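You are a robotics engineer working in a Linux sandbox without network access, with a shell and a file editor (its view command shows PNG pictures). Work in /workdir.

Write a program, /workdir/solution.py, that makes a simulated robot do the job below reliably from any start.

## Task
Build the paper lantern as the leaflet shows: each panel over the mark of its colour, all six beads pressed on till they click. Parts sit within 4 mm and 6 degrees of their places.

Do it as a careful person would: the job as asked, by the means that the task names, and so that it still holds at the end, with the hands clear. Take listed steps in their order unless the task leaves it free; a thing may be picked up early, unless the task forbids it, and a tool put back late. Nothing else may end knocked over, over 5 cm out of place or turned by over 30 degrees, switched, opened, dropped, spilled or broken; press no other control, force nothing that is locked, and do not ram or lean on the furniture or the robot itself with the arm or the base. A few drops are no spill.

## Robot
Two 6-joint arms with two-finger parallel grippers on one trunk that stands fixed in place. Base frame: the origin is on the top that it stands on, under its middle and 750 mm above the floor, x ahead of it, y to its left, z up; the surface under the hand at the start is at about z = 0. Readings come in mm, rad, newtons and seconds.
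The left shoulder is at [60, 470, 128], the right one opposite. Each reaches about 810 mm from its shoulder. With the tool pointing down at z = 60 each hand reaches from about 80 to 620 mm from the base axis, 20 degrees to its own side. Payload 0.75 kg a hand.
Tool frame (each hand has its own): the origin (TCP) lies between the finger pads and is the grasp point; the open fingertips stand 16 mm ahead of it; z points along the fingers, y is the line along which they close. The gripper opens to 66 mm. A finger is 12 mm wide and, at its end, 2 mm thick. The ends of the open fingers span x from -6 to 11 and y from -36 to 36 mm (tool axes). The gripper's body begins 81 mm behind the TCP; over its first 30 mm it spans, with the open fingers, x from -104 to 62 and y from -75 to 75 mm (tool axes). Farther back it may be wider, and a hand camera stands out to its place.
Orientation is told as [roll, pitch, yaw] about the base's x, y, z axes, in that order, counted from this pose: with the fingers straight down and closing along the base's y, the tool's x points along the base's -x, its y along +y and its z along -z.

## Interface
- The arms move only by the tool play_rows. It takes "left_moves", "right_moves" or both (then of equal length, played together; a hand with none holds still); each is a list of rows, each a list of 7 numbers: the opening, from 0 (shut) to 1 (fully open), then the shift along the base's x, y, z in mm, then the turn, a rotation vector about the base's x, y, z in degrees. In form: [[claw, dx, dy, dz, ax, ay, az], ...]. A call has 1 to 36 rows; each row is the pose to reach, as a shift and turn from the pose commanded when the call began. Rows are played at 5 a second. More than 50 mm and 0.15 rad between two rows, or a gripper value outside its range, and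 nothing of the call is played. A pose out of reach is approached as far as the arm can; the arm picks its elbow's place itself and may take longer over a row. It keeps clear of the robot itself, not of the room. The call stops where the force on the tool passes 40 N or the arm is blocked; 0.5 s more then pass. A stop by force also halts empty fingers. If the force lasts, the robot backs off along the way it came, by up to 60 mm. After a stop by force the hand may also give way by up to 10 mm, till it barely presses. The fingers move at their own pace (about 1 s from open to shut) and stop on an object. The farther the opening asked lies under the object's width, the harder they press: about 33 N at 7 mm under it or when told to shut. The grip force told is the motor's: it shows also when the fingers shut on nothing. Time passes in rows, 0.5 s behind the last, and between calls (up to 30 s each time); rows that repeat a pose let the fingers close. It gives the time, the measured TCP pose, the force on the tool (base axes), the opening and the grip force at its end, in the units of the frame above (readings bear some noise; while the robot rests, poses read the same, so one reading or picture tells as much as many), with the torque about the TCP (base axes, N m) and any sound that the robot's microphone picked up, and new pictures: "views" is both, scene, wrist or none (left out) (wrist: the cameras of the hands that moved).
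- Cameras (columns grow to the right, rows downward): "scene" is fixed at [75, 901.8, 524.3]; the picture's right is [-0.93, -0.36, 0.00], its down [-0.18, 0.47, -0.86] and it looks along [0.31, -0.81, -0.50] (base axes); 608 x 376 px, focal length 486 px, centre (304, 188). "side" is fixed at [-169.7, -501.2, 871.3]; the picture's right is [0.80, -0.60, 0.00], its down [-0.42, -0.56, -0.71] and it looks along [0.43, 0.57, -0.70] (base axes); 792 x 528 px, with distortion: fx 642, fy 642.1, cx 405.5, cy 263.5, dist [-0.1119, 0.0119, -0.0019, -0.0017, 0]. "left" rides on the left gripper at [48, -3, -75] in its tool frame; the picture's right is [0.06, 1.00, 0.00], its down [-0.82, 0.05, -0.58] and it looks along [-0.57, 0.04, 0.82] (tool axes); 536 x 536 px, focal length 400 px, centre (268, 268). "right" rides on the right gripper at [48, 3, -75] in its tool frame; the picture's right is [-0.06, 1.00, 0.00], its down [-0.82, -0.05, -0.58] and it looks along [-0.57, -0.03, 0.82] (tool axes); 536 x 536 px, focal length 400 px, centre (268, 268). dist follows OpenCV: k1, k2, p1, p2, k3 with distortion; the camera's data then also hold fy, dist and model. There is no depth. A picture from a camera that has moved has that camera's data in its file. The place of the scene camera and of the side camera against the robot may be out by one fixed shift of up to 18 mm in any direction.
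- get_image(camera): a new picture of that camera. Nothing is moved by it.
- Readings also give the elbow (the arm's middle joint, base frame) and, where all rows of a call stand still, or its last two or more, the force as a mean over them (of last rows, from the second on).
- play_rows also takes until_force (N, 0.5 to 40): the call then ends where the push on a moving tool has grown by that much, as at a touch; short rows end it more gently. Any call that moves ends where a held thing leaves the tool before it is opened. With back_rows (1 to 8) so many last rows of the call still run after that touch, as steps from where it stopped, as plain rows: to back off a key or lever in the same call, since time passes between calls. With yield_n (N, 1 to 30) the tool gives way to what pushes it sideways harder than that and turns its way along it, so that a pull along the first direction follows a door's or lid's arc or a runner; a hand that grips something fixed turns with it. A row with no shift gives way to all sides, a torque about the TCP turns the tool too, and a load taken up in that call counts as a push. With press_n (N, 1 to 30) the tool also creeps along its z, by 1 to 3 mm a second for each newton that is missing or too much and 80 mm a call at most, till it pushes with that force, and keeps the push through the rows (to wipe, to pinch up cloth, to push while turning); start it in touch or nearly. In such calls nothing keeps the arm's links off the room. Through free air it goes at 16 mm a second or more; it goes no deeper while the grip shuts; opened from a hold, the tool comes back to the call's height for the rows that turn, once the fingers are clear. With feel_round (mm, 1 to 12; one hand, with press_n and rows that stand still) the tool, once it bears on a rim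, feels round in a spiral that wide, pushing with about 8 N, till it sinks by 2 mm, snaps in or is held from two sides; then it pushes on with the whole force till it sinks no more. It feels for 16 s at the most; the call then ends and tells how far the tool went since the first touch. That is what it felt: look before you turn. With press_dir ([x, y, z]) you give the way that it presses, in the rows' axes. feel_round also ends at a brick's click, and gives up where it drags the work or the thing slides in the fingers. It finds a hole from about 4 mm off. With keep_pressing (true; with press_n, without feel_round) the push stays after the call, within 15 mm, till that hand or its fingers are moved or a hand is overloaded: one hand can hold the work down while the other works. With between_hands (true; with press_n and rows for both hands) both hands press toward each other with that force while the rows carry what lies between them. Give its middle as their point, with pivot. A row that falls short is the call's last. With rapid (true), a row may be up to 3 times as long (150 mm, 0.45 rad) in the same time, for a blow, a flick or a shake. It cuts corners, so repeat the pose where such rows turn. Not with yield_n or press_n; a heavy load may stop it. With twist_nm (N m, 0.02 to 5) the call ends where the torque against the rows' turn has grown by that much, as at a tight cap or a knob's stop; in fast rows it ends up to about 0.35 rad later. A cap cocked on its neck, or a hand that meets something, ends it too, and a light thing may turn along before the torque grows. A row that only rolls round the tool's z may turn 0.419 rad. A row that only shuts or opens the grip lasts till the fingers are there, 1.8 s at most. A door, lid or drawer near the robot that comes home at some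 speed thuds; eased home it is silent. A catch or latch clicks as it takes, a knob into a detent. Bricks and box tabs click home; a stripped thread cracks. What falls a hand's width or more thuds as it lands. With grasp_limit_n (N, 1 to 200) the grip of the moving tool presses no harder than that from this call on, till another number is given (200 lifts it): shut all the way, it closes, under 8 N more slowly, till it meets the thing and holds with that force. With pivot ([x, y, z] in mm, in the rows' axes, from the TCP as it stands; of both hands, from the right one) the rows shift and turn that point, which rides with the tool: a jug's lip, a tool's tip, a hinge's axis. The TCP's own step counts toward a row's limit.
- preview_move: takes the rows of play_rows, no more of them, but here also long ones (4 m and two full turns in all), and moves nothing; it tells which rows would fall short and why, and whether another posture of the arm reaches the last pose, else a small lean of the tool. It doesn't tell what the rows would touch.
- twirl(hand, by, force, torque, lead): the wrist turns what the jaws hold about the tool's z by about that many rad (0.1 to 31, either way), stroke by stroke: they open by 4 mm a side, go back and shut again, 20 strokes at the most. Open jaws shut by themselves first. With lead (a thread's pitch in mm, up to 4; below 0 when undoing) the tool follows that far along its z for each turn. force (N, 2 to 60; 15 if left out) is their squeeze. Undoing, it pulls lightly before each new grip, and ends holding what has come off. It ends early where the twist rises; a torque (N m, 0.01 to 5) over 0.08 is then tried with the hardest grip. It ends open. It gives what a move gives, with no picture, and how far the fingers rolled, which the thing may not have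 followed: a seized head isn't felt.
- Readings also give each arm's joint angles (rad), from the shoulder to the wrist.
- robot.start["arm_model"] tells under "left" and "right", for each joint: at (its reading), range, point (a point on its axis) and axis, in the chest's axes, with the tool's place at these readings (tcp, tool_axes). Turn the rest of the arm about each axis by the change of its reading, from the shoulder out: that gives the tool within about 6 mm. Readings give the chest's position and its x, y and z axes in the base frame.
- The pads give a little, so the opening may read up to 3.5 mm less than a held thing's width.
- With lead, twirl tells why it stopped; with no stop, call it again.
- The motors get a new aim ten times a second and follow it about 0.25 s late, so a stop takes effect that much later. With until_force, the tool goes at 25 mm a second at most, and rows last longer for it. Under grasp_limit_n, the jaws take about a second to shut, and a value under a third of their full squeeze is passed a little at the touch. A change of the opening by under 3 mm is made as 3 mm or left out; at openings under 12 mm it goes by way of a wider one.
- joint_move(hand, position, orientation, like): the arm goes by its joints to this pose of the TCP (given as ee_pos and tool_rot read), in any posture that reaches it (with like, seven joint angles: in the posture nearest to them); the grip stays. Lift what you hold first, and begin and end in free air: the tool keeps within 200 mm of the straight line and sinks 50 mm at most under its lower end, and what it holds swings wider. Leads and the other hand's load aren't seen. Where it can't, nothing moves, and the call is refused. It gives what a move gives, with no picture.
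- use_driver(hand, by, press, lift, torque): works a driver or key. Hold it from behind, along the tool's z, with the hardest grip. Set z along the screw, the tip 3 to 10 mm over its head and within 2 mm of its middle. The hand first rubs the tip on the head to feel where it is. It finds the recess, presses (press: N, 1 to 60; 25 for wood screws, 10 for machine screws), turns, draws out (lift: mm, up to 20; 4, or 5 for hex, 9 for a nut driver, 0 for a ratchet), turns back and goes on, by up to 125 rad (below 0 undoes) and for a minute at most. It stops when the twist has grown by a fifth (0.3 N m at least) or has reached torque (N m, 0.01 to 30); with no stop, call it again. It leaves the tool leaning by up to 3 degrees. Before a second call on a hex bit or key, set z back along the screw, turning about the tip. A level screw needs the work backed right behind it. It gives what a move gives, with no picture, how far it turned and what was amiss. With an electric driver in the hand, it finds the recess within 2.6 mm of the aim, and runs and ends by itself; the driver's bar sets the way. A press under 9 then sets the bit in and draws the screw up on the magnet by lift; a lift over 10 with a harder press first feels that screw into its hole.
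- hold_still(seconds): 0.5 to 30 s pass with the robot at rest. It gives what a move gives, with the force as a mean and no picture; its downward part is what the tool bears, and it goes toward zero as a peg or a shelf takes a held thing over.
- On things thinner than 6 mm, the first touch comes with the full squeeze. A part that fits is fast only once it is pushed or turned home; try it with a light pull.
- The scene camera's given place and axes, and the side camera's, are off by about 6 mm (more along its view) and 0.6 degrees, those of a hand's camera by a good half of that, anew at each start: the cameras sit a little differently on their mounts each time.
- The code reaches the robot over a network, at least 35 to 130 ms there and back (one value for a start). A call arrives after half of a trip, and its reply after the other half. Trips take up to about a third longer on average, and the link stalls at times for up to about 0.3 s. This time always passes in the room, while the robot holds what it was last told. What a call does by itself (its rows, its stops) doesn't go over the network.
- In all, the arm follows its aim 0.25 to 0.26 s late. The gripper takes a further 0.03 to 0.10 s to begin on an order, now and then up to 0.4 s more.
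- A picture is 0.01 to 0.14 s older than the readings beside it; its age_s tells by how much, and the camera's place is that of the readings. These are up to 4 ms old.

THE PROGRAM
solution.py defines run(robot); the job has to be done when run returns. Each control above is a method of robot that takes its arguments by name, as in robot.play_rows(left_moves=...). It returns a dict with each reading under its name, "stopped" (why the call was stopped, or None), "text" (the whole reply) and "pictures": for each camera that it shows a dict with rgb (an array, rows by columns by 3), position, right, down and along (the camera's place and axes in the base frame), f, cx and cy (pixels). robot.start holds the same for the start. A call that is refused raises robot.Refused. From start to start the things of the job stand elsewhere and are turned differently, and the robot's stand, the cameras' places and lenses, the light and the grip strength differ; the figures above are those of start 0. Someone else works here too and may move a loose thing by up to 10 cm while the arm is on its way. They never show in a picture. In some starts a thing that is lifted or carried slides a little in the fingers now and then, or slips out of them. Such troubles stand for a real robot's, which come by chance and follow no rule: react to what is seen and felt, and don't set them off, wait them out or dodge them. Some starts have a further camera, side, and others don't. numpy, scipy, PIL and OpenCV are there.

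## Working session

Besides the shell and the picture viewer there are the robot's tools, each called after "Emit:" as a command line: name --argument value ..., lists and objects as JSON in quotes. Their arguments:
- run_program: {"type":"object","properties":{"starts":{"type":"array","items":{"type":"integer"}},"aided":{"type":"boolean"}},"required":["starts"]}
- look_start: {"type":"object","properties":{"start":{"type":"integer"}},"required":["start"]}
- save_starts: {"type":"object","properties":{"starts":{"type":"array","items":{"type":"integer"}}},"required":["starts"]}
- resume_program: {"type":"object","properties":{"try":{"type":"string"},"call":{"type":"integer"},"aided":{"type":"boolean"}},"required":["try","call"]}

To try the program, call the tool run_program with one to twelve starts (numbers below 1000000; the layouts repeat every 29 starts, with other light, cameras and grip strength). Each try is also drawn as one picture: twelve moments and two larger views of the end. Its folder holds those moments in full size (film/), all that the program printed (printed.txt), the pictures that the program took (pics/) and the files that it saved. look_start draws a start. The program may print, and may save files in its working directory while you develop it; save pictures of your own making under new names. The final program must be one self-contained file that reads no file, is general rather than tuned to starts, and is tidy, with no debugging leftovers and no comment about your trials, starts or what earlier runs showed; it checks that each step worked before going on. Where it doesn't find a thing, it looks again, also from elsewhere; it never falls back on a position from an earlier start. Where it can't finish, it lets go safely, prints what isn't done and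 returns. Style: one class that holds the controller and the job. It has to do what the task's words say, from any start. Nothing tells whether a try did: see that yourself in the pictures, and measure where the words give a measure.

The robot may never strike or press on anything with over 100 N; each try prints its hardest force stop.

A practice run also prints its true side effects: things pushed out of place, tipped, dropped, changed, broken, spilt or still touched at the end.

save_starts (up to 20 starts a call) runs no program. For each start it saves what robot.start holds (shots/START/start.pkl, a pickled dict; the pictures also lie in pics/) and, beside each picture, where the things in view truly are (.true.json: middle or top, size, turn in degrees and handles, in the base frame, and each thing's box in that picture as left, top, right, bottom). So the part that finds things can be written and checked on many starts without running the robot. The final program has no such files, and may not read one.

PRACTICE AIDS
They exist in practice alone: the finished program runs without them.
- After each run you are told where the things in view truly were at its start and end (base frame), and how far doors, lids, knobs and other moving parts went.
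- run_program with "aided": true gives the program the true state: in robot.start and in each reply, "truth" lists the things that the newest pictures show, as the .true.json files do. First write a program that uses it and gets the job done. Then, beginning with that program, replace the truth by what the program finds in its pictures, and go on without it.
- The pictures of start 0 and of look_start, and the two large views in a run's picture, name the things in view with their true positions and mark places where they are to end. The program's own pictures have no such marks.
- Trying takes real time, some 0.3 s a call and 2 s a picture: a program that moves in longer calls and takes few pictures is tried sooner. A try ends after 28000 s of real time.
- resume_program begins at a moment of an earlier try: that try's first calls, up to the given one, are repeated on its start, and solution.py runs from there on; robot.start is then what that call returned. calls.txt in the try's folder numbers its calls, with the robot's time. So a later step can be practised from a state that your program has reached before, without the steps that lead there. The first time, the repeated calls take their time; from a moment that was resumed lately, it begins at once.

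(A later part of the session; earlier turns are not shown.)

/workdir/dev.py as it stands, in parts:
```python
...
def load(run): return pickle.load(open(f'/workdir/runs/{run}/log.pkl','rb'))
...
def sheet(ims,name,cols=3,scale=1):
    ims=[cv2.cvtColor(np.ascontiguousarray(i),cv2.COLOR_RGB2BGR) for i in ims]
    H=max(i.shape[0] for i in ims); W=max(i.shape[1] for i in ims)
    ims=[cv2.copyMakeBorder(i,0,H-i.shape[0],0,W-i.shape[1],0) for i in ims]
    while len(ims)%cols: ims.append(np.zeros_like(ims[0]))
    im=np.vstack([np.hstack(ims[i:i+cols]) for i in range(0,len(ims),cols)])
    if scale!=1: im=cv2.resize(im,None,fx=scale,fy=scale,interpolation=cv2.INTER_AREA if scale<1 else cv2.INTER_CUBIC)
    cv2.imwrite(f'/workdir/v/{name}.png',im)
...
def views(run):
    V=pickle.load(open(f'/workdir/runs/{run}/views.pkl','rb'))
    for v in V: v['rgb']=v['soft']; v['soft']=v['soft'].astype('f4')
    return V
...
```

View /workdir/v/a.png

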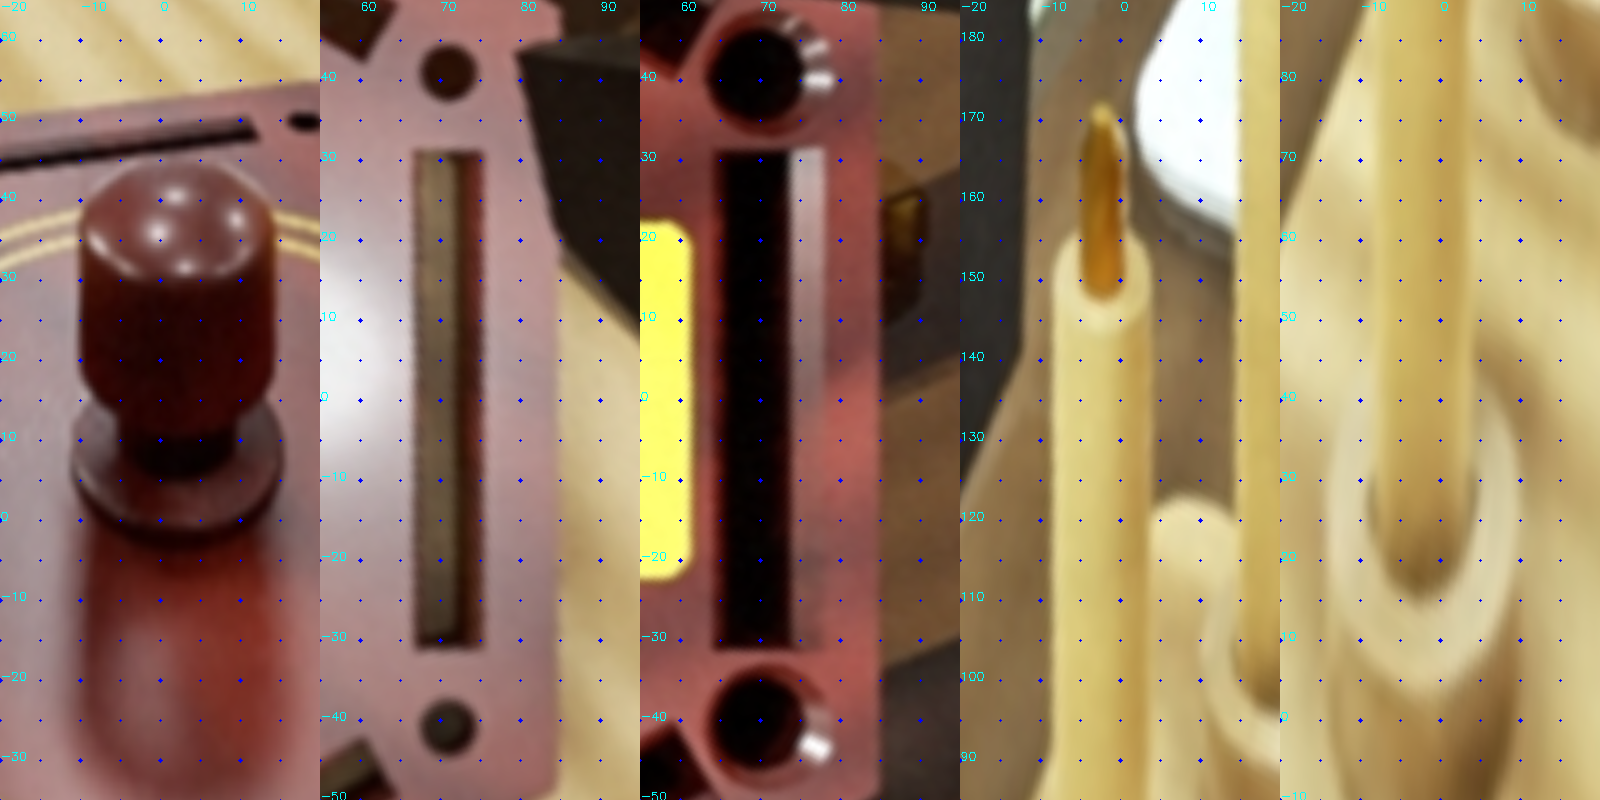

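```bash
cd /workdir; ls; wc -l src/*.py *.py
```

```text
__pycache__
build.py
cal1.py
cal2.py
cal3.py
dev.py
devrun.py
lantern.py
pics
runs
shots
solution.py
src
start0
v
   95 src/a_head.py
  183 src/b_vision.py
  275 src/c_control.py
    4 src/z_tail.py
    2 build.py
   23 cal1.py
  102 cal2.py
   41 cal3.py
   50 dev.py
   38 devrun.py
  557 lantern.py
   17 solution.py
 1387 total
```

```bash
cd /workdir; cat src/a_head.py src/b_vision.py
```

```text
"""Builds the paper lantern: posts, candle, roof, beads, then the red, yellow and green panels."""
import itertools

import cv2
import numpy as np
from scipy.spatial.transform import Rotation

HANDS = ("left", "right")
JOINTS = [0, 1, 3, 4, 5, 6]
UP = np.array([0.0, 0.0, 1.0])
OPENING = 66.0

# The kit, in mm. A part's frame has its origin under its middle; a hexagon has a corner on x.
BASE_TOP = 32.0
POST_CIRCLE = 82.0
SLOT_APOTHEM = 72.3
ROOF_THICK = 8.0

# Colour weights that are higher inside a feature than around it.
TINT = {"red": (1.0, -0.6, -0.4), "yellow": (0.3, 0.7, -0.8), "green": (-0.6, 1.0, -0.2),
        "dark": (-0.4, -0.3, -0.3), "any": (0.0, 0.0, 0.0)}


# ---------------------------------------------------------------- geometry

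def pose(rot=None, pos=(0, 0, 0)):
    out = np.eye(4)
    out[:3, 3] = pos
    if rot is not None:
        out[:3, :3] = rot
    return out


def rotation(vector):
    return cv2.Rodrigues(np.asarray(vector, float))[0]


def rotvec(rot):
    return Rotation.from_matrix(rot[:3, :3]).as_rotvec()


def yawed(angle, pos=(0, 0, 0)):
    return pose(rotation(UP * angle), pos)


def yaw_of(frame):
    return np.arctan2(frame[1, 0], frame[0, 0])


def inverse(frame):
    return pose(frame[:3, :3].T, -frame[:3, :3].T @ frame[:3, 3])


def apply(frame, points):
    return np.asarray(points, float) @ frame[:3, :3].T + frame[:3, 3]


def shifted(frame, shift):
    return pose(frame[:3, :3], frame[:3, 3] + shift)


def nudged(frame, step):
    """The frame turned about its own origin by step[:3] and shifted by step[3:]."""
    return pose(rotation(step[:3]) @ frame[:3, :3], frame[:3, 3] + step[3:])


def gap(start, end):
    """The step that nudges start into end."""
    return np.r_[rotvec(end[:3, :3] @ start[:3, :3].T), end[:3, 3] - start[:3, 3]]


def unit(vectors):
    return vectors / np.maximum(np.linalg.norm(vectors, axis=-1, keepdims=True), 1e-9)


def wrap(angle, period=2 * np.pi):
    return (angle + period / 2) % period - period / 2


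def level(angle):
    return np.array([np.cos(angle), np.sin(angle), 0.0])


def tool_pose(pos, heading, lean=0.0, roll=0.0):
    """Fingers down, then leaning out along the heading; at roll 0 the camera is behind them."""
    rot = rotation(UP * heading) @ rotation([0, -lean, 0]) @ np.diag([-1.0, 1.0, -1.0])
    return pose(rot @ rotation(UP * roll), pos)


def lever(point, origin):
    """Maps a (turn, shift) step about origin to the same step about point."""
    out = np.eye(6)
    out[3:, :3] = np.cross(np.eye(3), point - origin).T
    return out


# ---------------------------------------------------------------- edge models
# A model is an array with one row a point: place, outward normal, normal of its face, tint.

def edge_points(places, outward, face, tint):
    places = np.asarray(places, float)
    return np.hstack([places] + [np.broadcast_to(part, places.shape)
                                 for part in (outward, face, TINT[tint])])


def placed(model, frame):
    rot = frame[:3, :3].T
    return np.hstack([apply(frame, model[:, :3]), model[:, 3:6] @ rot, model[:, 6:9] @ rot,
                      model[:, 9:]])


def circle_edge(centre, radius, count, tint, outward=1):
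    spokes = np.array([level(a) for a in np.arange(count) * 2 * np.pi / count])
    return edge_points(centre + radius * spokes, outward * spokes, UP, tint)


def box_edge(centre, along, across, corner, tint, spacing=5.0):
    """The outline of a rectangle with the two half sides given, leaving out its corners."""
    face = unit(np.cross(along, across))
    sides = []
    for side, other in ((along, across), (across, along)):
        half = max(np.linalg.norm(side) - corner, 0.0)
        steps = np.linspace(-half, half, int(2 * half / spacing) + 2)[:, None] * unit(np.array(side))
        for sign in (1, -1):
            out = sign * np.array(other, float)
            sides.append(edge_points(centre + steps + out, unit(out), face, tint))
    return np.vstack(sides)


def hexagon_edge(height):
    rim = [(84.9, y, height) for y in np.linspace(-42, 42, 12)]
    return edge_points(rim, (1, 0, 0), UP, "any")


def side_angle(side):
    return np.pi / 6 + side * np.pi / 3


def base_marks(colours):
    return np.vstack([placed(box_edge((53, 0, BASE_TOP), (8.15, 0, 0), (0, 22.2, 0), 5, colour),
                             yawed(side_angle(side))) for side, colour in enumerate(colours)])


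def base_model(colours):
    parts = [base_marks(colours), circle_edge((0, 0, 39.6), 24.2, 36, "yellow")]
    for side, colour in enumerate(colours):
        wall = [box_edge((85.2, 0, 19.8), (0, 25.3, 0), (0, 0, 7.45), 3, colour),
                box_edge((SLOT_APOTHEM, 0, BASE_TOP), (5.55, 0, 0), (0, 31.25, 0), 4, "dark", 7),
                hexagon_edge(BASE_TOP)]
        parts.append(placed(np.vstack(wall), yawed(side_angle(side))))
        parts.append(circle_edge(POST_CIRCLE * level(side * np.pi / 3) + BASE_TOP * UP, 7.9, 16, "dark"))
    return np.vstack(parts)


# ---------------------------------------------------------------- pictures
# A view is a dict: rgb, soft (smoothed), cam (the camera's pose), f, middle (pixel), hand, q.

def project(view, points):
    local = apply(inverse(view["cam"]), points)
    return local[..., :2] / np.maximum(local[..., 2:], 1e-3) * view["f"] + view["middle"]


def sight(view, pixels):
    """Unit lines of sight through these pixels."""
    flat = (np.asarray(pixels, float) - view["middle"]) / view["f"]
    return unit(np.concatenate([flat, np.ones_like(flat[..., :1])], -1) @ view["cam"][:3, :3].T)


def on_level(view, pixels, height):
    rays, eye = sight(view, pixels), view["cam"][:3, 3]
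    return eye + rays * (height - eye[2]) / np.minimum(rays[..., 2:], -1e-3)


def sample(image, pixels):
    pixels = pixels.astype(np.float32)
    return cv2.remap(image, pixels[..., 0], pixels[..., 1], cv2.INTER_LINEAR,
                     borderMode=cv2.BORDER_REPLICATE)


def in_sight(view, pixels):
    """Which pixels lie in the picture and clear of the fingers."""
    return cv2.remap(view["free"], *np.atleast_2d(pixels[..., 0].astype(np.float32),
                                                  pixels[..., 1].astype(np.float32)),
                     cv2.INTER_NEAREST).reshape(pixels.shape[:-1]) > 0


def find_edges(view, model, reach):
    """Looks across each visible model point for its edge, up to reach pixels away.

    Gives the points that were looked for, the edges' normals in the picture, how far along these
    the edges lie, and which were found."""
    facing = (unit(view["cam"][:3, 3] - model[:, :3]) * model[:, 6:9]).sum(1) > 0.22
    model = model[facing & in_sight(view, project(view, model[:, :3]))]
    if not len(model):
        return np.zeros((0, 3)), np.zeros((0, 2)), np.zeros(0), np.zeros(0, bool)
    points, tint = model[:, :3], model[:, 9:]
    pixels = project(view, points)
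    along = unit(project(view, points + 0.1 * np.cross(model[:, 6:9], model[:, 3:6])) - pixels)
    normal = along[:, ::-1] * (1, -1)
    normal *= np.sign(((project(view, points + 0.1 * model[:, 3:6]) - pixels) * normal).sum(1))[:, None]
    steps = np.arange(-reach - 1.5, reach + 1.6, 0.5)
    across = pixels[:, None] + steps[:, None] * normal[:, None]
    profile = sum(sample(view["soft"], across + k * along[:, None]) for k in (-1, 0, 1)) / 3
    change = profile[:, :-2] - profile[:, 2:]
    slope = np.where(tint.any(1)[:, None], (change * tint[:, None]).sum(2),
                     0.6 * np.linalg.norm(change, axis=2))
    steps = steps[1:-1]
    best = (slope * np.exp(-0.5 * (steps / reach) ** 2))[:, 1:-1].argmax(1) + 1
    before, peak, after = (slope[np.arange(len(best)), best + k] for k in (-1, 0, 1))
    offset = steps[best] + 0.5 * np.clip(0.5 * (before - after)
                                         / np.minimum(before - 2 * peak + after, -1e-6), -1, 1)
    return points, normal, offset, (peak > 4) & (peak >= before) & (peak >= after)


def fit_pose(views, shape, frame, reaches=(6, 4, 2), slack=(1.0, 1.0, 1.0, 99, 99, 99), hidden=None):
    """Fits a part's pose to the edges in the views.

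    shape is a model, or gives one for a camera place in the part's frame. slack says how far each
    of turn and shift may be from the pose given; hidden(view, points) marks covered points.
    Gives the pose, the share and number of points that fit, and the fit's information matrix."""
    first, prior = frame, np.diag(1 / np.square(slack))
    for reach in reaches:
        rows, offsets, looked = [], [], 0
        for view in views:
            eye = apply(inverse(frame), view["cam"][:3, 3])
            model = placed(shape(eye) if callable(shape) else shape, frame)
            if hidden:
                model = model[~hidden(view, model[:, :3])]
            points, normal, offset, found = find_edges(view, model, reach)
            looked += len(points)
            points, normal = points[found], normal[found]
            local = apply(inverse(view["cam"]), points)
            pull = np.c_[normal, -(normal * local[:, :2]).sum(1) / local[:, 2]] * view["f"] / local[:, 2:]
            pull = pull @ view["cam"][:3, :3].T
            rows.append(np.c_[np.cross(points - frame[:3, 3], pull), pull])
            offsets.append(offset[found])
        rows, offsets, step = np.vstack(rows), np.concatenate(offsets), np.zeros(6)
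        for scale in (reach, reach / 2, reach / 4, reach / 5, reach / 5):
            weight = 1 / (1 + ((offsets - rows @ step) / scale) ** 2) / max(1.0, reach / 2) ** 2
            information = rows.T @ (rows * weight[:, None])
            step = np.linalg.solve(information + prior,
                                   rows.T @ (weight * offsets) - prior @ gap(first, frame))
        frame = nudged(frame, step)
    good = int((np.abs(offsets - rows @ step) < 0.9).sum())
    return frame, good / max(looked, 1), good, information


def colour_masks(view):
    hue, saturation, value = cv2.split(cv2.cvtColor(view["soft"] / 255, cv2.COLOR_RGB2HSV))
    return {"yellow": (hue > 42) & (hue < 75) & (saturation > 0.3) & (value > 0.55),
            "green": (hue > 100) & (hue < 175) & (saturation > 0.22) & (value > 0.3),
            "red": (np.abs(wrap(hue, 360)) < 16) & (saturation > 0.45) & (value > 0.55)}


def find_base(view):
    """Guesses at the base's pose and its marks' colours from patches of the marks' size."""
    patches = []
    for colour, mask in colour_masks(view).items():
        mask = cv2.morphologyEx(mask.astype(np.uint8), cv2.MORPH_OPEN, np.ones((3, 3)))
        for outline in cv2.findContours(mask, cv2.RETR_LIST, cv2.CHAIN_APPROX_NONE)[0]:
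            flat = on_level(view, outline[:, 0], BASE_TOP)[:, :2].astype(np.float32)
            centre, size, turn = cv2.minAreaRect(flat)
            if 30 < max(size) < 56 and 10 < min(size) < 24:
                patches.append((colour, np.array(centre), np.radians(turn + 90 * (size[0] > size[1]))))
    guesses = []
    for (_, centre, across), flip in itertools.product(patches, (0, np.pi)):
        marks = np.array([53 * level(across + flip + k * np.pi / 3)[:2] for k in range(6)])
        pairs = [(k, patch) for k in range(6) for patch in patches
                 if np.linalg.norm(centre - marks[0] + marks[k] - patch[1]) < 14]
        colours = {k % 3: patch[0] for k, patch in pairs}
        if len(set(colours.values())) == 2 and len(colours) == 2:
            colours[3 - sum(colours)] = ({"red", "yellow", "green"} - set(colours.values())).pop()
        if len(pairs) >= 3 and len(set(colours.values())) == 3:
            middle = np.mean([patch[1] - marks[k] for k, patch in pairs], 0)
            guesses.append((len(pairs), yawed(across + flip - np.pi / 6, (*middle, 0)),
                            [colours[k % 3] for k in range(6)]))
    return [guess[1:] for guess in sorted(guesses, key=lambda guess: -guess[0])[:3]]
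```

```bash
cd /workdir; cat src/c_control.py src/z_tail.py devrun.py dev.py build.py
```

```text
class LanternBuilder:
    """The controller and the job."""

    def __init__(self, robot):
        self.robot = robot
        self.reply = robot.start
        chest = np.array(robot.start["chest position"], float)
        self.arms = {}
        for hand in HANDS:
            model = robot.start["arm_model"][hand]
            self.arms[hand] = {
                "zero": np.array(model["at"])[JOINTS],
                "range": np.array(model["range"])[JOINTS],
                "axes": unit(np.array(model["axis"])[JOINTS]),
                "points": np.array(model["point"])[JOINTS] + chest,
                "tool": pose(Rotation.from_matrix(np.transpose(model["tool_axes"])).as_matrix(),
                             model["tcp"] + chest),
                # What calibration finds: joint offsets, the stand's and the camera's true places.
                "offsets": np.zeros(6), "stand": np.eye(4), "mount": np.eye(4),
                # Half the dead band of each joint, and where in it the command lies.
                "band": np.array([4.5, 10.0, 8.0, 3.0, 3.5, 4.0]) / 1000, "lead": np.zeros(6),
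                "claw": 1.0}
        self.q = {hand: self.arms[hand]["zero"] for hand in HANDS}
        self.read(robot.start)
        for hand in HANDS:
            self.arms[hand]["camera"] = (inverse(self.chain(hand, self.q[hand])[0])
                                         @ self.camera_as_read(robot.start["pictures"][hand]))
        self.sightings = []
        self.base, self.colours, self.roof = None, None, None

    # ------------------------------------------------------------ kinematics

    def chain(self, hand, q):
        """The tool's pose as the motors tell it, its Jacobian and the joints' places."""
        arm, frame = self.arms[hand], np.eye(4)
        axes, points = np.zeros((6, 3)), np.zeros((6, 3))
        for k, (axis, point, angle) in enumerate(zip(arm["axes"], arm["points"], q - arm["zero"])):
            axes[k], points[k] = frame[:3, :3] @ axis, apply(frame, point)
            rot = rotation(axis * angle)
            frame = frame @ pose(rot, point - rot @ point)
        frame = frame @ arm["tool"]
        return frame, np.vstack([axes.T, np.cross(axes, frame[:3, 3] - points).T]), points

    def solve(self, hand, target, q):
        """The joint angles near q that read as this pose, or None."""
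        for _ in range(25):
            frame, jacobian, _ = self.chain(hand, q)
            error = gap(frame, target) * (200, 200, 200, 1, 1, 1)
            if np.abs(error).max() < 0.01:
                return q
            jacobian[:3] *= 200
            step = np.linalg.solve(jacobian.T @ jacobian + 4 * np.eye(6), jacobian.T @ error)
            q = q + step * min(1.0, 0.5 / np.abs(step).max())
        return None

    def tool(self, hand, q=None):
        """Where the tool truly is."""
        arm = self.arms[hand]
        return arm["stand"] @ self.chain(hand, (self.q[hand] if q is None else q) + arm["offsets"])[0]

    def camera(self, hand, q=None):
        return self.tool(hand, q) @ self.arms[hand]["camera"] @ self.arms[hand]["mount"]

    def shoulder(self, hand):
        return self.arms[hand]["points"][1]

    def bearing(self, hand, pos):
        away = pos[:2] - self.shoulder(hand)[:2]
        return np.arctan2(away[1], away[0])

    def posture(self, hand, target, near=None, stretch=592.0):
        """Joint angles that truly put the tool at the target, well inside the arm's limits."""
        arm = self.arms[hand]
        wrist = target[:3, 3] - 200 * target[:3, 2]
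        if np.linalg.norm(wrist - self.shoulder(hand)) > stretch:
            return None
        if near is None:
            bearing = self.bearing(hand, wrist)
            near = np.array([bearing * arm["axes"][0, 2], 0.0, 1.6, 0.0, 1.5, 0.0])
            turned = rotvec(inverse(self.chain(hand, near)[0]) @ target)[2]
            near[5] = turned * np.sign(arm["axes"][5] @ arm["tool"][:3, 2])
        q = self.solve(hand, inverse(arm["stand"]) @ target, near + arm["offsets"])
        if q is None:
            return None
        q = q - arm["offsets"]
        q[5] = wrap(q[5])
        inside = (q > arm["range"][:, 0] + 0.04).all() and (q < arm["range"][:, 1] - 0.04).all()
        return q if inside and q[4] > 0.25 and q[2] > 0.3 else None

    def line(self, hand, target, start=None, step=12.0):
        """Postures along the straight way to the target, or None if it leaves the arm's reach."""
        q = self.q[hand] if start is None else start
        first = self.tool(hand, q)
        way = gap(first, target)
        count = int(max(np.linalg.norm(way[3:]) / step, np.linalg.norm(way[:3]) * 250 / step)) + 1
        path = []
        for k in range(1, count + 1):
            before, q = q, self.posture(hand, nudged(first, way * k / count), q, stretch=600.0)
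            if q is None or np.abs(q - before).max() > 1.0:
                return None
            path.append(q)
        return path

    def swing(self, hand, end, start=None, step=36.0):
        """Postures along the straight way in joint space."""
        start = self.q[hand] if start is None else start
        frames = [self.chain(hand, q)[0] for q in np.linspace(start, end, 7)]
        speeds = np.array([gap(a, b) for a, b in zip(frames, frames[1:])]) * 6
        count = max(np.linalg.norm(speeds[:, 3:], axis=1).max(),
                    np.linalg.norm(speeds[:, :3], axis=1).max() * 330) / step
        return list(np.linspace(start, end, int(count) + 2)[1:])

    # ------------------------------------------------------------ motion

    def read(self, reply):
        self.reply = reply
        for hand in HANDS:
            rot = Rotation.from_euler("xyz", reply[hand + "_tool_rot"]).as_matrix()
            frame = pose(rot @ np.diag([-1.0, 1.0, -1.0]), reply[hand + "_ee_pos"])
            angles = np.array(reply[hand + "_joint angles"])[JOINTS]
            q = self.solve(hand, frame, angles)
            self.q[hand] = angles if q is None else q

    def send(self, hand, start, commands, **options):
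        """Plays joint commands as rows counted from the command start; False if it was stopped."""
        for k in range(0, len(commands), 36):
            first = self.chain(hand, commands[k - 1] if k else start)[0]
            steps = [gap(first, self.chain(hand, q)[0]) for q in commands[k:k + 36]]
            rows = [[self.arms[hand]["claw"], *step[3:].tolist(), *np.degrees(step[:3]).tolist()]
                    for step in steps]
            self.read(self.robot.play_rows(**{hand + "_moves": rows}, **options))
            if self.reply["stopped"]:
                return False
        return True

    def follow(self, hand, path, rest=1, **options):
        """Takes the arm through these postures, leading each joint by its dead band."""
        arm, before = self.arms[hand], self.q[hand]
        start, commands = before + arm["lead"], []
        for q in path:
            arm["lead"] = np.clip(arm["lead"] + 12 * (q - before), -arm["band"], arm["band"])
            commands.append(q + arm["lead"])
            before = q
        done = self.send(hand, start, commands + commands[-1:] * rest, **options)
        arm["lead"] = np.clip(commands[-1] - self.q[hand], -arm["band"], arm["band"]) * done
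        return done

    def settle(self, hand, target, within=0.4, tries=5):
        """Corrects till the tool is at the target."""
        for _ in range(tries):
            error = gap(self.tool(hand), target)
            if max(np.linalg.norm(error[3:5]), abs(error[5]) / 2, 100 * np.linalg.norm(error[:3])) < within:
                return True
            path = self.line(hand, target)
            if path is None:
                return False
            self.follow(hand, path)
        return False

    def measure_bands(self, hand):
        """Finds each joint's dead band from how much a reversal falls short."""
        arm, stroke = self.arms[hand], 0.035 * np.array([1, 1, -1, 1, 1, 1])
        middle, reached = self.q[hand], []
        start = middle + arm["lead"]
        for sign in (1, -1, 1):
            commands = list(np.linspace(start, middle + sign * stroke, 8)[1:])
            self.send(hand, start, commands + commands[-1:])
            start = commands[-1]
            reached.append(self.q[hand])
        travel = np.abs(np.diff(reached, axis=0)).mean(0)
        arm["band"] = np.clip(np.abs(stroke) - travel / 2, 0.001, 0.025)
        arm["lead"] = arm["band"] * np.sign(stroke)

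    def grip(self, hand, width, **options):
        """Sets the fingers to this width and gives the opening that they came to."""
        self.arms[hand]["claw"] = float(np.clip(width / OPENING, 0, 1))
        self.send(hand, self.q[hand], [self.q[hand]] * 3, **options)
        return self.reply[hand + "_opening"]

    # ------------------------------------------------------------ looking

    @staticmethod
    def camera_as_read(picture):
        axes = np.c_[picture["right"], picture["down"], picture["along"]]
        return pose(Rotation.from_matrix(axes).as_matrix(), picture["position"])

    def look(self, hand):
        picture = self.robot.get_image(camera=hand)["pictures"][hand]
        frame = self.camera_as_read(picture) @ inverse(self.arms[hand]["camera"])
        q = self.solve(hand, frame, self.q[hand])
        if q is not None:
            self.q[hand] = q
        rgb = np.asarray(picture["rgb"], np.float32)
        view = {"hand": hand, "q": self.q[hand], "cam": self.camera(hand), "f": picture["f"],
                "middle": np.array([picture["cx"], picture["cy"]]) - 0.5,
                "soft": cv2.GaussianBlur(rgb, (0, 0), 0.7)}
        view["free"] = self.free_of_fingers(view)
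        return view

    def free_of_fingers(self, view):
        hand = view["hand"]
        free = np.zeros(view["soft"].shape[:2], np.uint8)
        free[3:-3, 3:-3] = 1
        half, tool = self.reply[hand + "_opening"] / 2, self.tool(hand)
        outline = np.array([(7.5, -1, 17), (7.5, 3, 17), (-7.5, -1, 17), (17, 22, -30), (17, 70, -45),
                            (-15, 70, -55), (-15, -1, -55), (17, -1, -45)])
        for side in (1, -1):
            finger = apply(tool, (outline + (0, half, 0)) * (1, side, 1))
            cv2.fillConvexPoly(free, cv2.convexHull(project(view, finger).astype(np.int32)), 0)
        return free

    def viewpoint(self, hand, target, distance, heading, slant, roll=0.0, rise=0.12):
        """The tool's pose from which the camera sees the target slant rad off the vertical."""
        camera = self.arms[hand]["camera"]
        ray = unit(camera[:3, 2] - rise * camera[:3, 1])
        frame = tool_pose((0, 0, 0), heading, slant - np.arccos(ray[2]))
        frame[:3, :3] = rotation(frame[:3, :3] @ ray * roll) @ frame[:3, :3]
        return shifted(frame, target - apply(frame, camera[:3, 3] + ray * distance))

    # ------------------------------------------------------------ calibration

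    def calibrate(self):
        """Fits joint offsets, stands, camera mounts and the parts' poses to all sightings."""
        spread = np.r_[np.radians([0.4, 0.5, 0.5, 3, 3, 0.3]), np.radians([0.3, 0.3, 0.1]), 1, 1, 2,
                       np.radians([0.4, 0.4, 0.4]), 4, 4, 4]
        prior = 1 / np.r_[spread, spread, 1e-5, 1e-5, 1, 99, 99, 1e-3, 0.05, 0.05, 1, 99, 99, 20] ** 2
        for _ in range(4):
            state = [np.r_[arm["offsets"], gap(np.eye(4), arm["stand"]), gap(np.eye(4), arm["mount"])]
                     for arm in self.arms.values()]
            normal, pull = np.diag(prior), -prior * np.r_[state[0], state[1], np.zeros(12)]
            for hand, q, part, seen, covariance in self.sightings:
                camera, frame = self.camera(hand, q), getattr(self, part)
                measured = camera @ seen
                spin = np.kron(np.eye(2), camera[:3, :3])
                tool, jacobian, _ = self.chain(hand, q + self.arms[hand]["offsets"])
                rows = np.zeros((6, 48))
                first, place = 18 * HANDS.index(hand), measured[:3, 3]
                rows[:, first:first + 18] = np.hstack([lever(place, tool[:3, 3]) @ jacobian,
                                                       lever(place, np.zeros(3)),
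                                                       lever(place, camera[:3, 3]) @ spin])
                first = 36 if part == "base" else 42
                rows[:, first:first + 6] = -np.eye(6)
                error = gap(measured, frame)
                weight = np.linalg.inv(spin @ covariance @ spin.T + np.diag([1e-6] * 3 + [0.12] * 3))
                weight /= 1 + error @ weight @ error / 40
                normal += rows.T @ weight @ rows
                pull += rows.T @ weight @ error
            step = np.linalg.solve(normal, pull)
            for arm, change in zip(self.arms.values(), step[:36].reshape(2, 18)):
                arm["offsets"] = arm["offsets"] + change[:6]
                arm["stand"] = nudged(arm["stand"], change[6:12])
                arm["mount"] = nudged(arm["mount"], change[12:])
            self.base = nudged(self.base, step[36:42])
            if self.roof is not None:
                self.roof = nudged(self.roof, step[42:])

    def add_sighting(self, view, part, frame, information):
        spin = np.kron(np.eye(2), view["cam"][:3, :3])
        covariance = spin.T @ np.linalg.inv(information + 1e-6 * np.eye(6)) @ spin
        self.sightings.append((view["hand"], view["q"], part, inverse(view["cam"]) @ frame, covariance))
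        self.calibrate()

    def sight_base(self, view):
        """The base's pose in this view with the fit's information, or None."""
        guesses = [] if self.base is None else [(self.base, self.colours)]
        for frame, colours in itertools.chain(guesses, find_base(view)):
            frame = fit_pose([view], base_marks(colours), frame, (10, 6, 4))[0]
            frame, share, count, information = fit_pose([view], base_model(colours), frame, (3, 2))
            if share > 0.55 and count > 120:
                if self.base is None:
                    self.base, self.colours = yawed(yaw_of(frame), frame[:3, 3] * (1, 1, 0)), colours
                turns = [frame @ yawed(k * np.pi / 3) for k in range(6) if colours[k] == self.colours[0]]
                return min(turns, key=lambda turn: np.abs(gap(turn, self.base)[2])), information
        return None


def run(robot):
    LanternBuilder(robot).build()
"""dev wrapper: logging + checkpoints"""
import pickle, numpy as np, time, traceback, shutil
import lantern
from lantern import *
np.set_printoptions(suppress=True,linewidth=170,precision=2)
class Spy:
    def __init__(s,r): s._r=r; s.start=r.start; s.Refused=r.Refused; s.calls=0; s.truth=r.start.get('truth'); s.events=[]
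    def __getattr__(s,n):
        f=getattr(s._r,n)
        def g(**k):
            s.calls+=1; o=f(**k)
            if o.get('truth'): s.truth=o['truth']
            extra=[l for l in o['text'].split('\n') if not l.startswith(('left_','right_','time','chest','taken','pictures')) and 'joints allow' not in l]
            if o.get('stopped') or extra: s.events.append((s.calls,o.get('stopped'),extra)); s.say('EVT',s.calls,o.get('time'),o.get('stopped'),extra)
            return o
        return g
    def say(s,*a):
        with open('dbg.txt','a') as f: print(*a,file=f)
class Dev(LanternBuilder):
    def __init__(s,robot,state=None):
        shutil.copy('/workdir/lantern.py','lantern_used.py')
        r=Spy(robot); s.views=[]
        if state is None: super().__init__(r)
        else:
            s.__dict__.update(pickle.load(open('/workdir/runs/'+state,'rb'))); s.robot=r; r.calls=s.calls0; s.views=[]
    def note(s,*a): s.robot.say(f"[{s.robot.calls} t{s.reply['time']:.0f} v{len(s.views)}]",*[np.round(x,2) if isinstance(x,(float,np.ndarray,np.floating)) else x for x in a])
    def look(s,hand):
        v=super().look(hand); w=dict(v); w['soft']=np.clip(v['soft']+.5,0,255).astype('u1'); w['truth']=s.robot.truth; w['call']=s.robot.calls; w['tool']=s.tool(hand); w['opening']=s.reply[hand+'_opening']; s.views.append(w); return v
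    def mark(s,name):
        s.calls0=s.robot.calls; s.note('CHECKPOINT',name)
        pickle.dump({k:v for k,v in s.__dict__.items() if k not in('robot','views')},open(name+'.pkl','wb'))
    def finish(s):
        s.mark('end'); pickle.dump(s.views,open('views.pkl','wb'))
def main(robot,f,state=None):
    b=Dev(robot,state)
    try: f(b)
    except Exception: tb=traceback.format_exc(); print(tb[-700:]); b.note(tb)
    finally: b.finish()
import cv2, numpy as np, pickle
from scipy.spatial.transform import Rotation as Rot
R0=np.diag([-1.,1,-1])
def RR(rpy): return Rot.from_euler('xyz',rpy).as_matrix()@R0
def load(run): return pickle.load(open(f'/workdir/runs/{run}/log.pkl','rb'))
def shots(L):
    out=[]; last=None
    for n,h,o in L:
        if n in('move','start'): last=o
        else: out.append((n,h,o['pictures'][h],last))
    return out
def sheet(ims,name,cols=3,scale=1):
    ims=[cv2.cvtColor(np.ascontiguousarray(i),cv2.COLOR_RGB2BGR) for i in ims]
    H=max(i.shape[0] for i in ims); W=max(i.shape[1] for i in ims)
    ims=[cv2.copyMakeBorder(i,0,H-i.shape[0],0,W-i.shape[1],0) for i in ims]
    while len(ims)%cols: ims.append(np.zeros_like(ims[0]))
    im=np.vstack([np.hstack(ims[i:i+cols]) for i in range(0,len(ims),cols)])
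    if scale!=1: im=cv2.resize(im,None,fx=scale,fy=scale,interpolation=cv2.INTER_AREA if scale<1 else cv2.INTER_CUBIC)
    cv2.imwrite(f'/workdir/v/{name}.png',im)
import sys; sys.path.insert(0,'/workdir')
np.set_printoptions(suppress=True,linewidth=170,precision=2)
def views(run):
    V=pickle.load(open(f'/workdir/runs/{run}/views.pkl','rb'))
    for v in V: v['rgb']=v['soft']; v['soft']=v['soft'].astype('f4')
    return V
def state(run,name='end'):
    import lantern
    b=object.__new__(lantern.LanternBuilder); b.__dict__.update(pickle.load(open(f'/workdir/runs/{run}/{name}.pkl','rb'))); b.note=lambda *a:print(*a); return b
def draw(v,P,k=1,col=(0,255,255),im=None):
    import lantern
    if im is None: im=cv2.resize(v['rgb'],None,fx=k,fy=k,interpolation=cv2.INTER_CUBIC)
    for u in lantern.project(v,np.asarray(P)[:,:3]):
        if np.abs(u).max()<2000: cv2.circle(im,tuple(((u+.5)*k-.5).round().astype(int).tolist()),1 if k>1 else 0,col,-1)
    return im
def rectify(v,origin,ex,ey,xr,yr,k=8,grid=5):
    import lantern
    xs=np.arange(xr[0],xr[1],1/k); ys=np.arange(yr[1],yr[0],-1/k)
    P=np.array(origin)+xs[None,:,None]*np.array(ex)+ys[:,None,None]*np.array(ey)
    u=lantern.project(v,P).astype('f4'); im=cv2.remap(v['rgb'],u[...,0],u[...,1],cv2.INTER_CUBIC)
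    if grid:
        for x in range(int(np.ceil(xr[0]/grid))*grid,int(xr[1]),grid):
            for y in range(int(np.ceil(yr[0]/grid))*grid,int(yr[1]),grid):
                cv2.circle(im,(int((x-xr[0])*k),int((yr[1]-y)*k)),1 if (x%(2*grid) or y%(2*grid)) else 2,(0,0,255),-1)
        for y in range(int(np.ceil(yr[0]/grid/2))*grid*2,int(yr[1]),grid*2): cv2.putText(im,str(y),(0,int((yr[1]-y)*k)),0,.4,(0,255,255))
        for x in range(int(np.ceil(xr[0]/grid/2))*grid*2,int(xr[1]),grid*2): cv2.putText(im,str(x),(int((x-xr[0])*k),10),0,.4,(0,255,255))
    return im
def tri(*obs):
    import lantern
    rs=[(v['cam'][:3,3],lantern.sight(v,u)) for v,u in obs]
    return np.linalg.solve(sum(np.eye(3)-np.outer(r,r) for p,r in rs),sum((np.eye(3)-np.outer(r,r))@p for p,r in rs))
import glob
open('/workdir/lantern.py','w').write(''.join(open(f).read() for f in sorted(glob.glob('/workdir/src/*.py'))))
```

View /workdir/start0/pics/000_side.png

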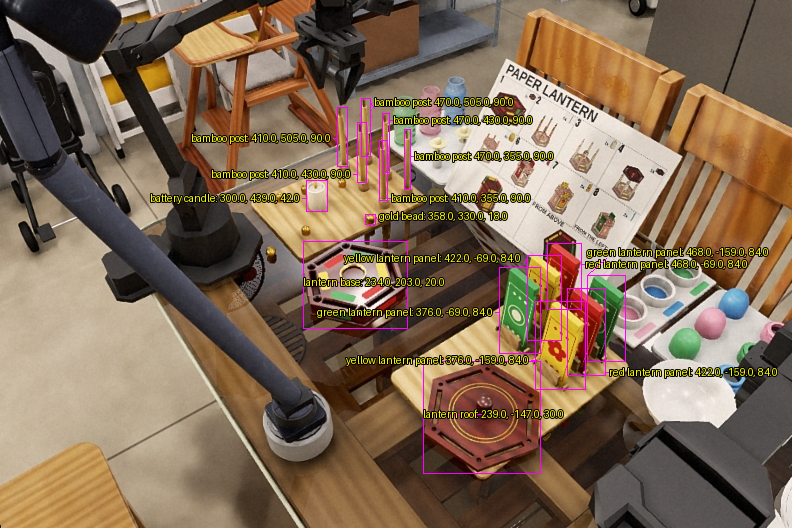

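```bash
cd /workdir; python3 -c "
from dev import *
V=views('008_start0')
print(len(V))
sheet([V[i]['rgb'] for i in (0,13,14,15,16,20,21,25,26)],'s1',3,0.8)
"; python3 -c "
import json;d=json.load(open('/workdir/shots/0/pics/000_side.true.json'));print(json.dumps(d)[:3000])"; ls shots/0/pics
```

```text
32
{"time_s": 0.0, "things": [{"name": "lantern base", "centre": [234.0, 203.0, 20.0], "size": [204.0, 177.0, 40.0], "yaw": -173.0, "tilt": 0, "foot_top_z": [0.0, 40.0], "box": [303, 241, 407, 328]}, {"name": "bamboo post", "centre": [470.0, 505.0, 90.0], "size": [12.0, 12.0, 164.0], "yaw": -90.0, "tilt": 0, "foot_top_z": [8.0, 172.0], "box": [361, 98, 370, 156]}, {"name": "bamboo post", "centre": [470.0, 430.0, 90.0], "size": [12.0, 12.0, 164.0], "yaw": -90.0, "tilt": 0, "foot_top_z": [8.0, 172.0], "box": [382, 113, 389, 172]}, {"name": "bamboo post", "centre": [470.0, 355.0, 90.0], "size": [12.0, 12.0, 164.0], "yaw": -90.0, "tilt": 0, "foot_top_z": [8.0, 172.0], "box": [404, 129, 410, 189]}, {"name": "bamboo post", "centre": [410.0, 505.0, 90.0], "size": [12.0, 12.0, 164.0], "yaw": -90.0, "tilt": 0, "foot_top_z": [8.0, 172.0], "box": [337, 107, 347, 166]}, {"name": "bamboo post", "centre": [410.0, 430.0, 90.0], "size": [12.0, 12.0, 164.0], "yaw": -90.0, "tilt": 0, "foot_top_z": [8.0, 172.0], "box": [357, 122, 366, 182]}, {"name": "bamboo post", "centre": [410.0, 355.0, 90.0], "size": [12.0, 12.0, 164.0], "yaw": -90.0, "tilt": 0, "foot_top_z": [8.0, 172.0], "box": [379, 140, 387, 200]}, {"name": "battery candle", "centre": [300.0, 439.0, 42.0], "size": [38.0, 37.0, 68.0], "yaw": -79.0, "tilt": 0, "foot_top_z": [8.0, 76.0], "box": [306, 180, 327, 211]}, {"name": "lantern roof", "centre": [239.0, -147.0, 30.0], "size": [196.0, 170.0, 44.0], "yaw": 104.0, "tilt": 0, "foot_top_z":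 [8.0, 52.0], "box": [423, 361, 540, 473]}, {"name": "red lantern panel", "centre": [468.0, -69.0, 84.0], "size": [61.0, 12.0, 152.0], "yaw": -90.0, "tilt": 1, "foot_top_z": [8.0, 160.0], "box": [547, 243, 581, 309]}, {"name": "yellow lantern panel", "centre": [422.0, -69.0, 84.0], "size": [61.0, 12.0, 152.0], "yaw": -90.0, "tilt": 1, "foot_top_z": [8.0, 160.0], "box": [527, 255, 561, 340]}, {"name": "green lantern panel", "centre": [376.0, -69.0, 84.0], "size": [61.0, 12.0, 152.0], "yaw": -90.0, "tilt": 1, "foot_top_z": [8.0, 160.0], "box": [499, 267, 540, 353]}, {"name": "red lantern panel", "centre": [422.0, -159.0, 84.0], "size": [61.0, 12.0, 152.0], "yaw": -90.0, "tilt": 1, "foot_top_z": [8.0, 160.0], "box": [567, 288, 605, 375]}, {"name": "yellow lantern panel", "centre": [376.0, -159.0, 84.0], "size": [61.0, 12.0, 152.0], "yaw": -90.0, "tilt": 1, "foot_top_z": [8.0, 160.0], "box": [535, 301, 585, 389]}, {"name": "green lantern panel", "centre": [468.0, -159.0, 84.0], "size": [61.0, 12.0, 152.0], "yaw": -90.0, "tilt": 1, "foot_top_z": [8.0, 160.0], "box": [587, 275, 625, 361]}, {"name": "gold bead", "centre": [358.0, 330.0, 18.0], "size": [18.0, 18.0, 19.0], "yaw": 153.0, "tilt": 0, "foot_top_z": [8.0, 27.0], "box": [365, 214, 375, 224]}]}
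000_left.json
000_left.png
000_left.true.json
000_right.json
000_right.png
000_right.true.json
000_scene.json
000_scene.png
000_scene.true.json
000_side.json
000_side.png
000_side.true.json
```

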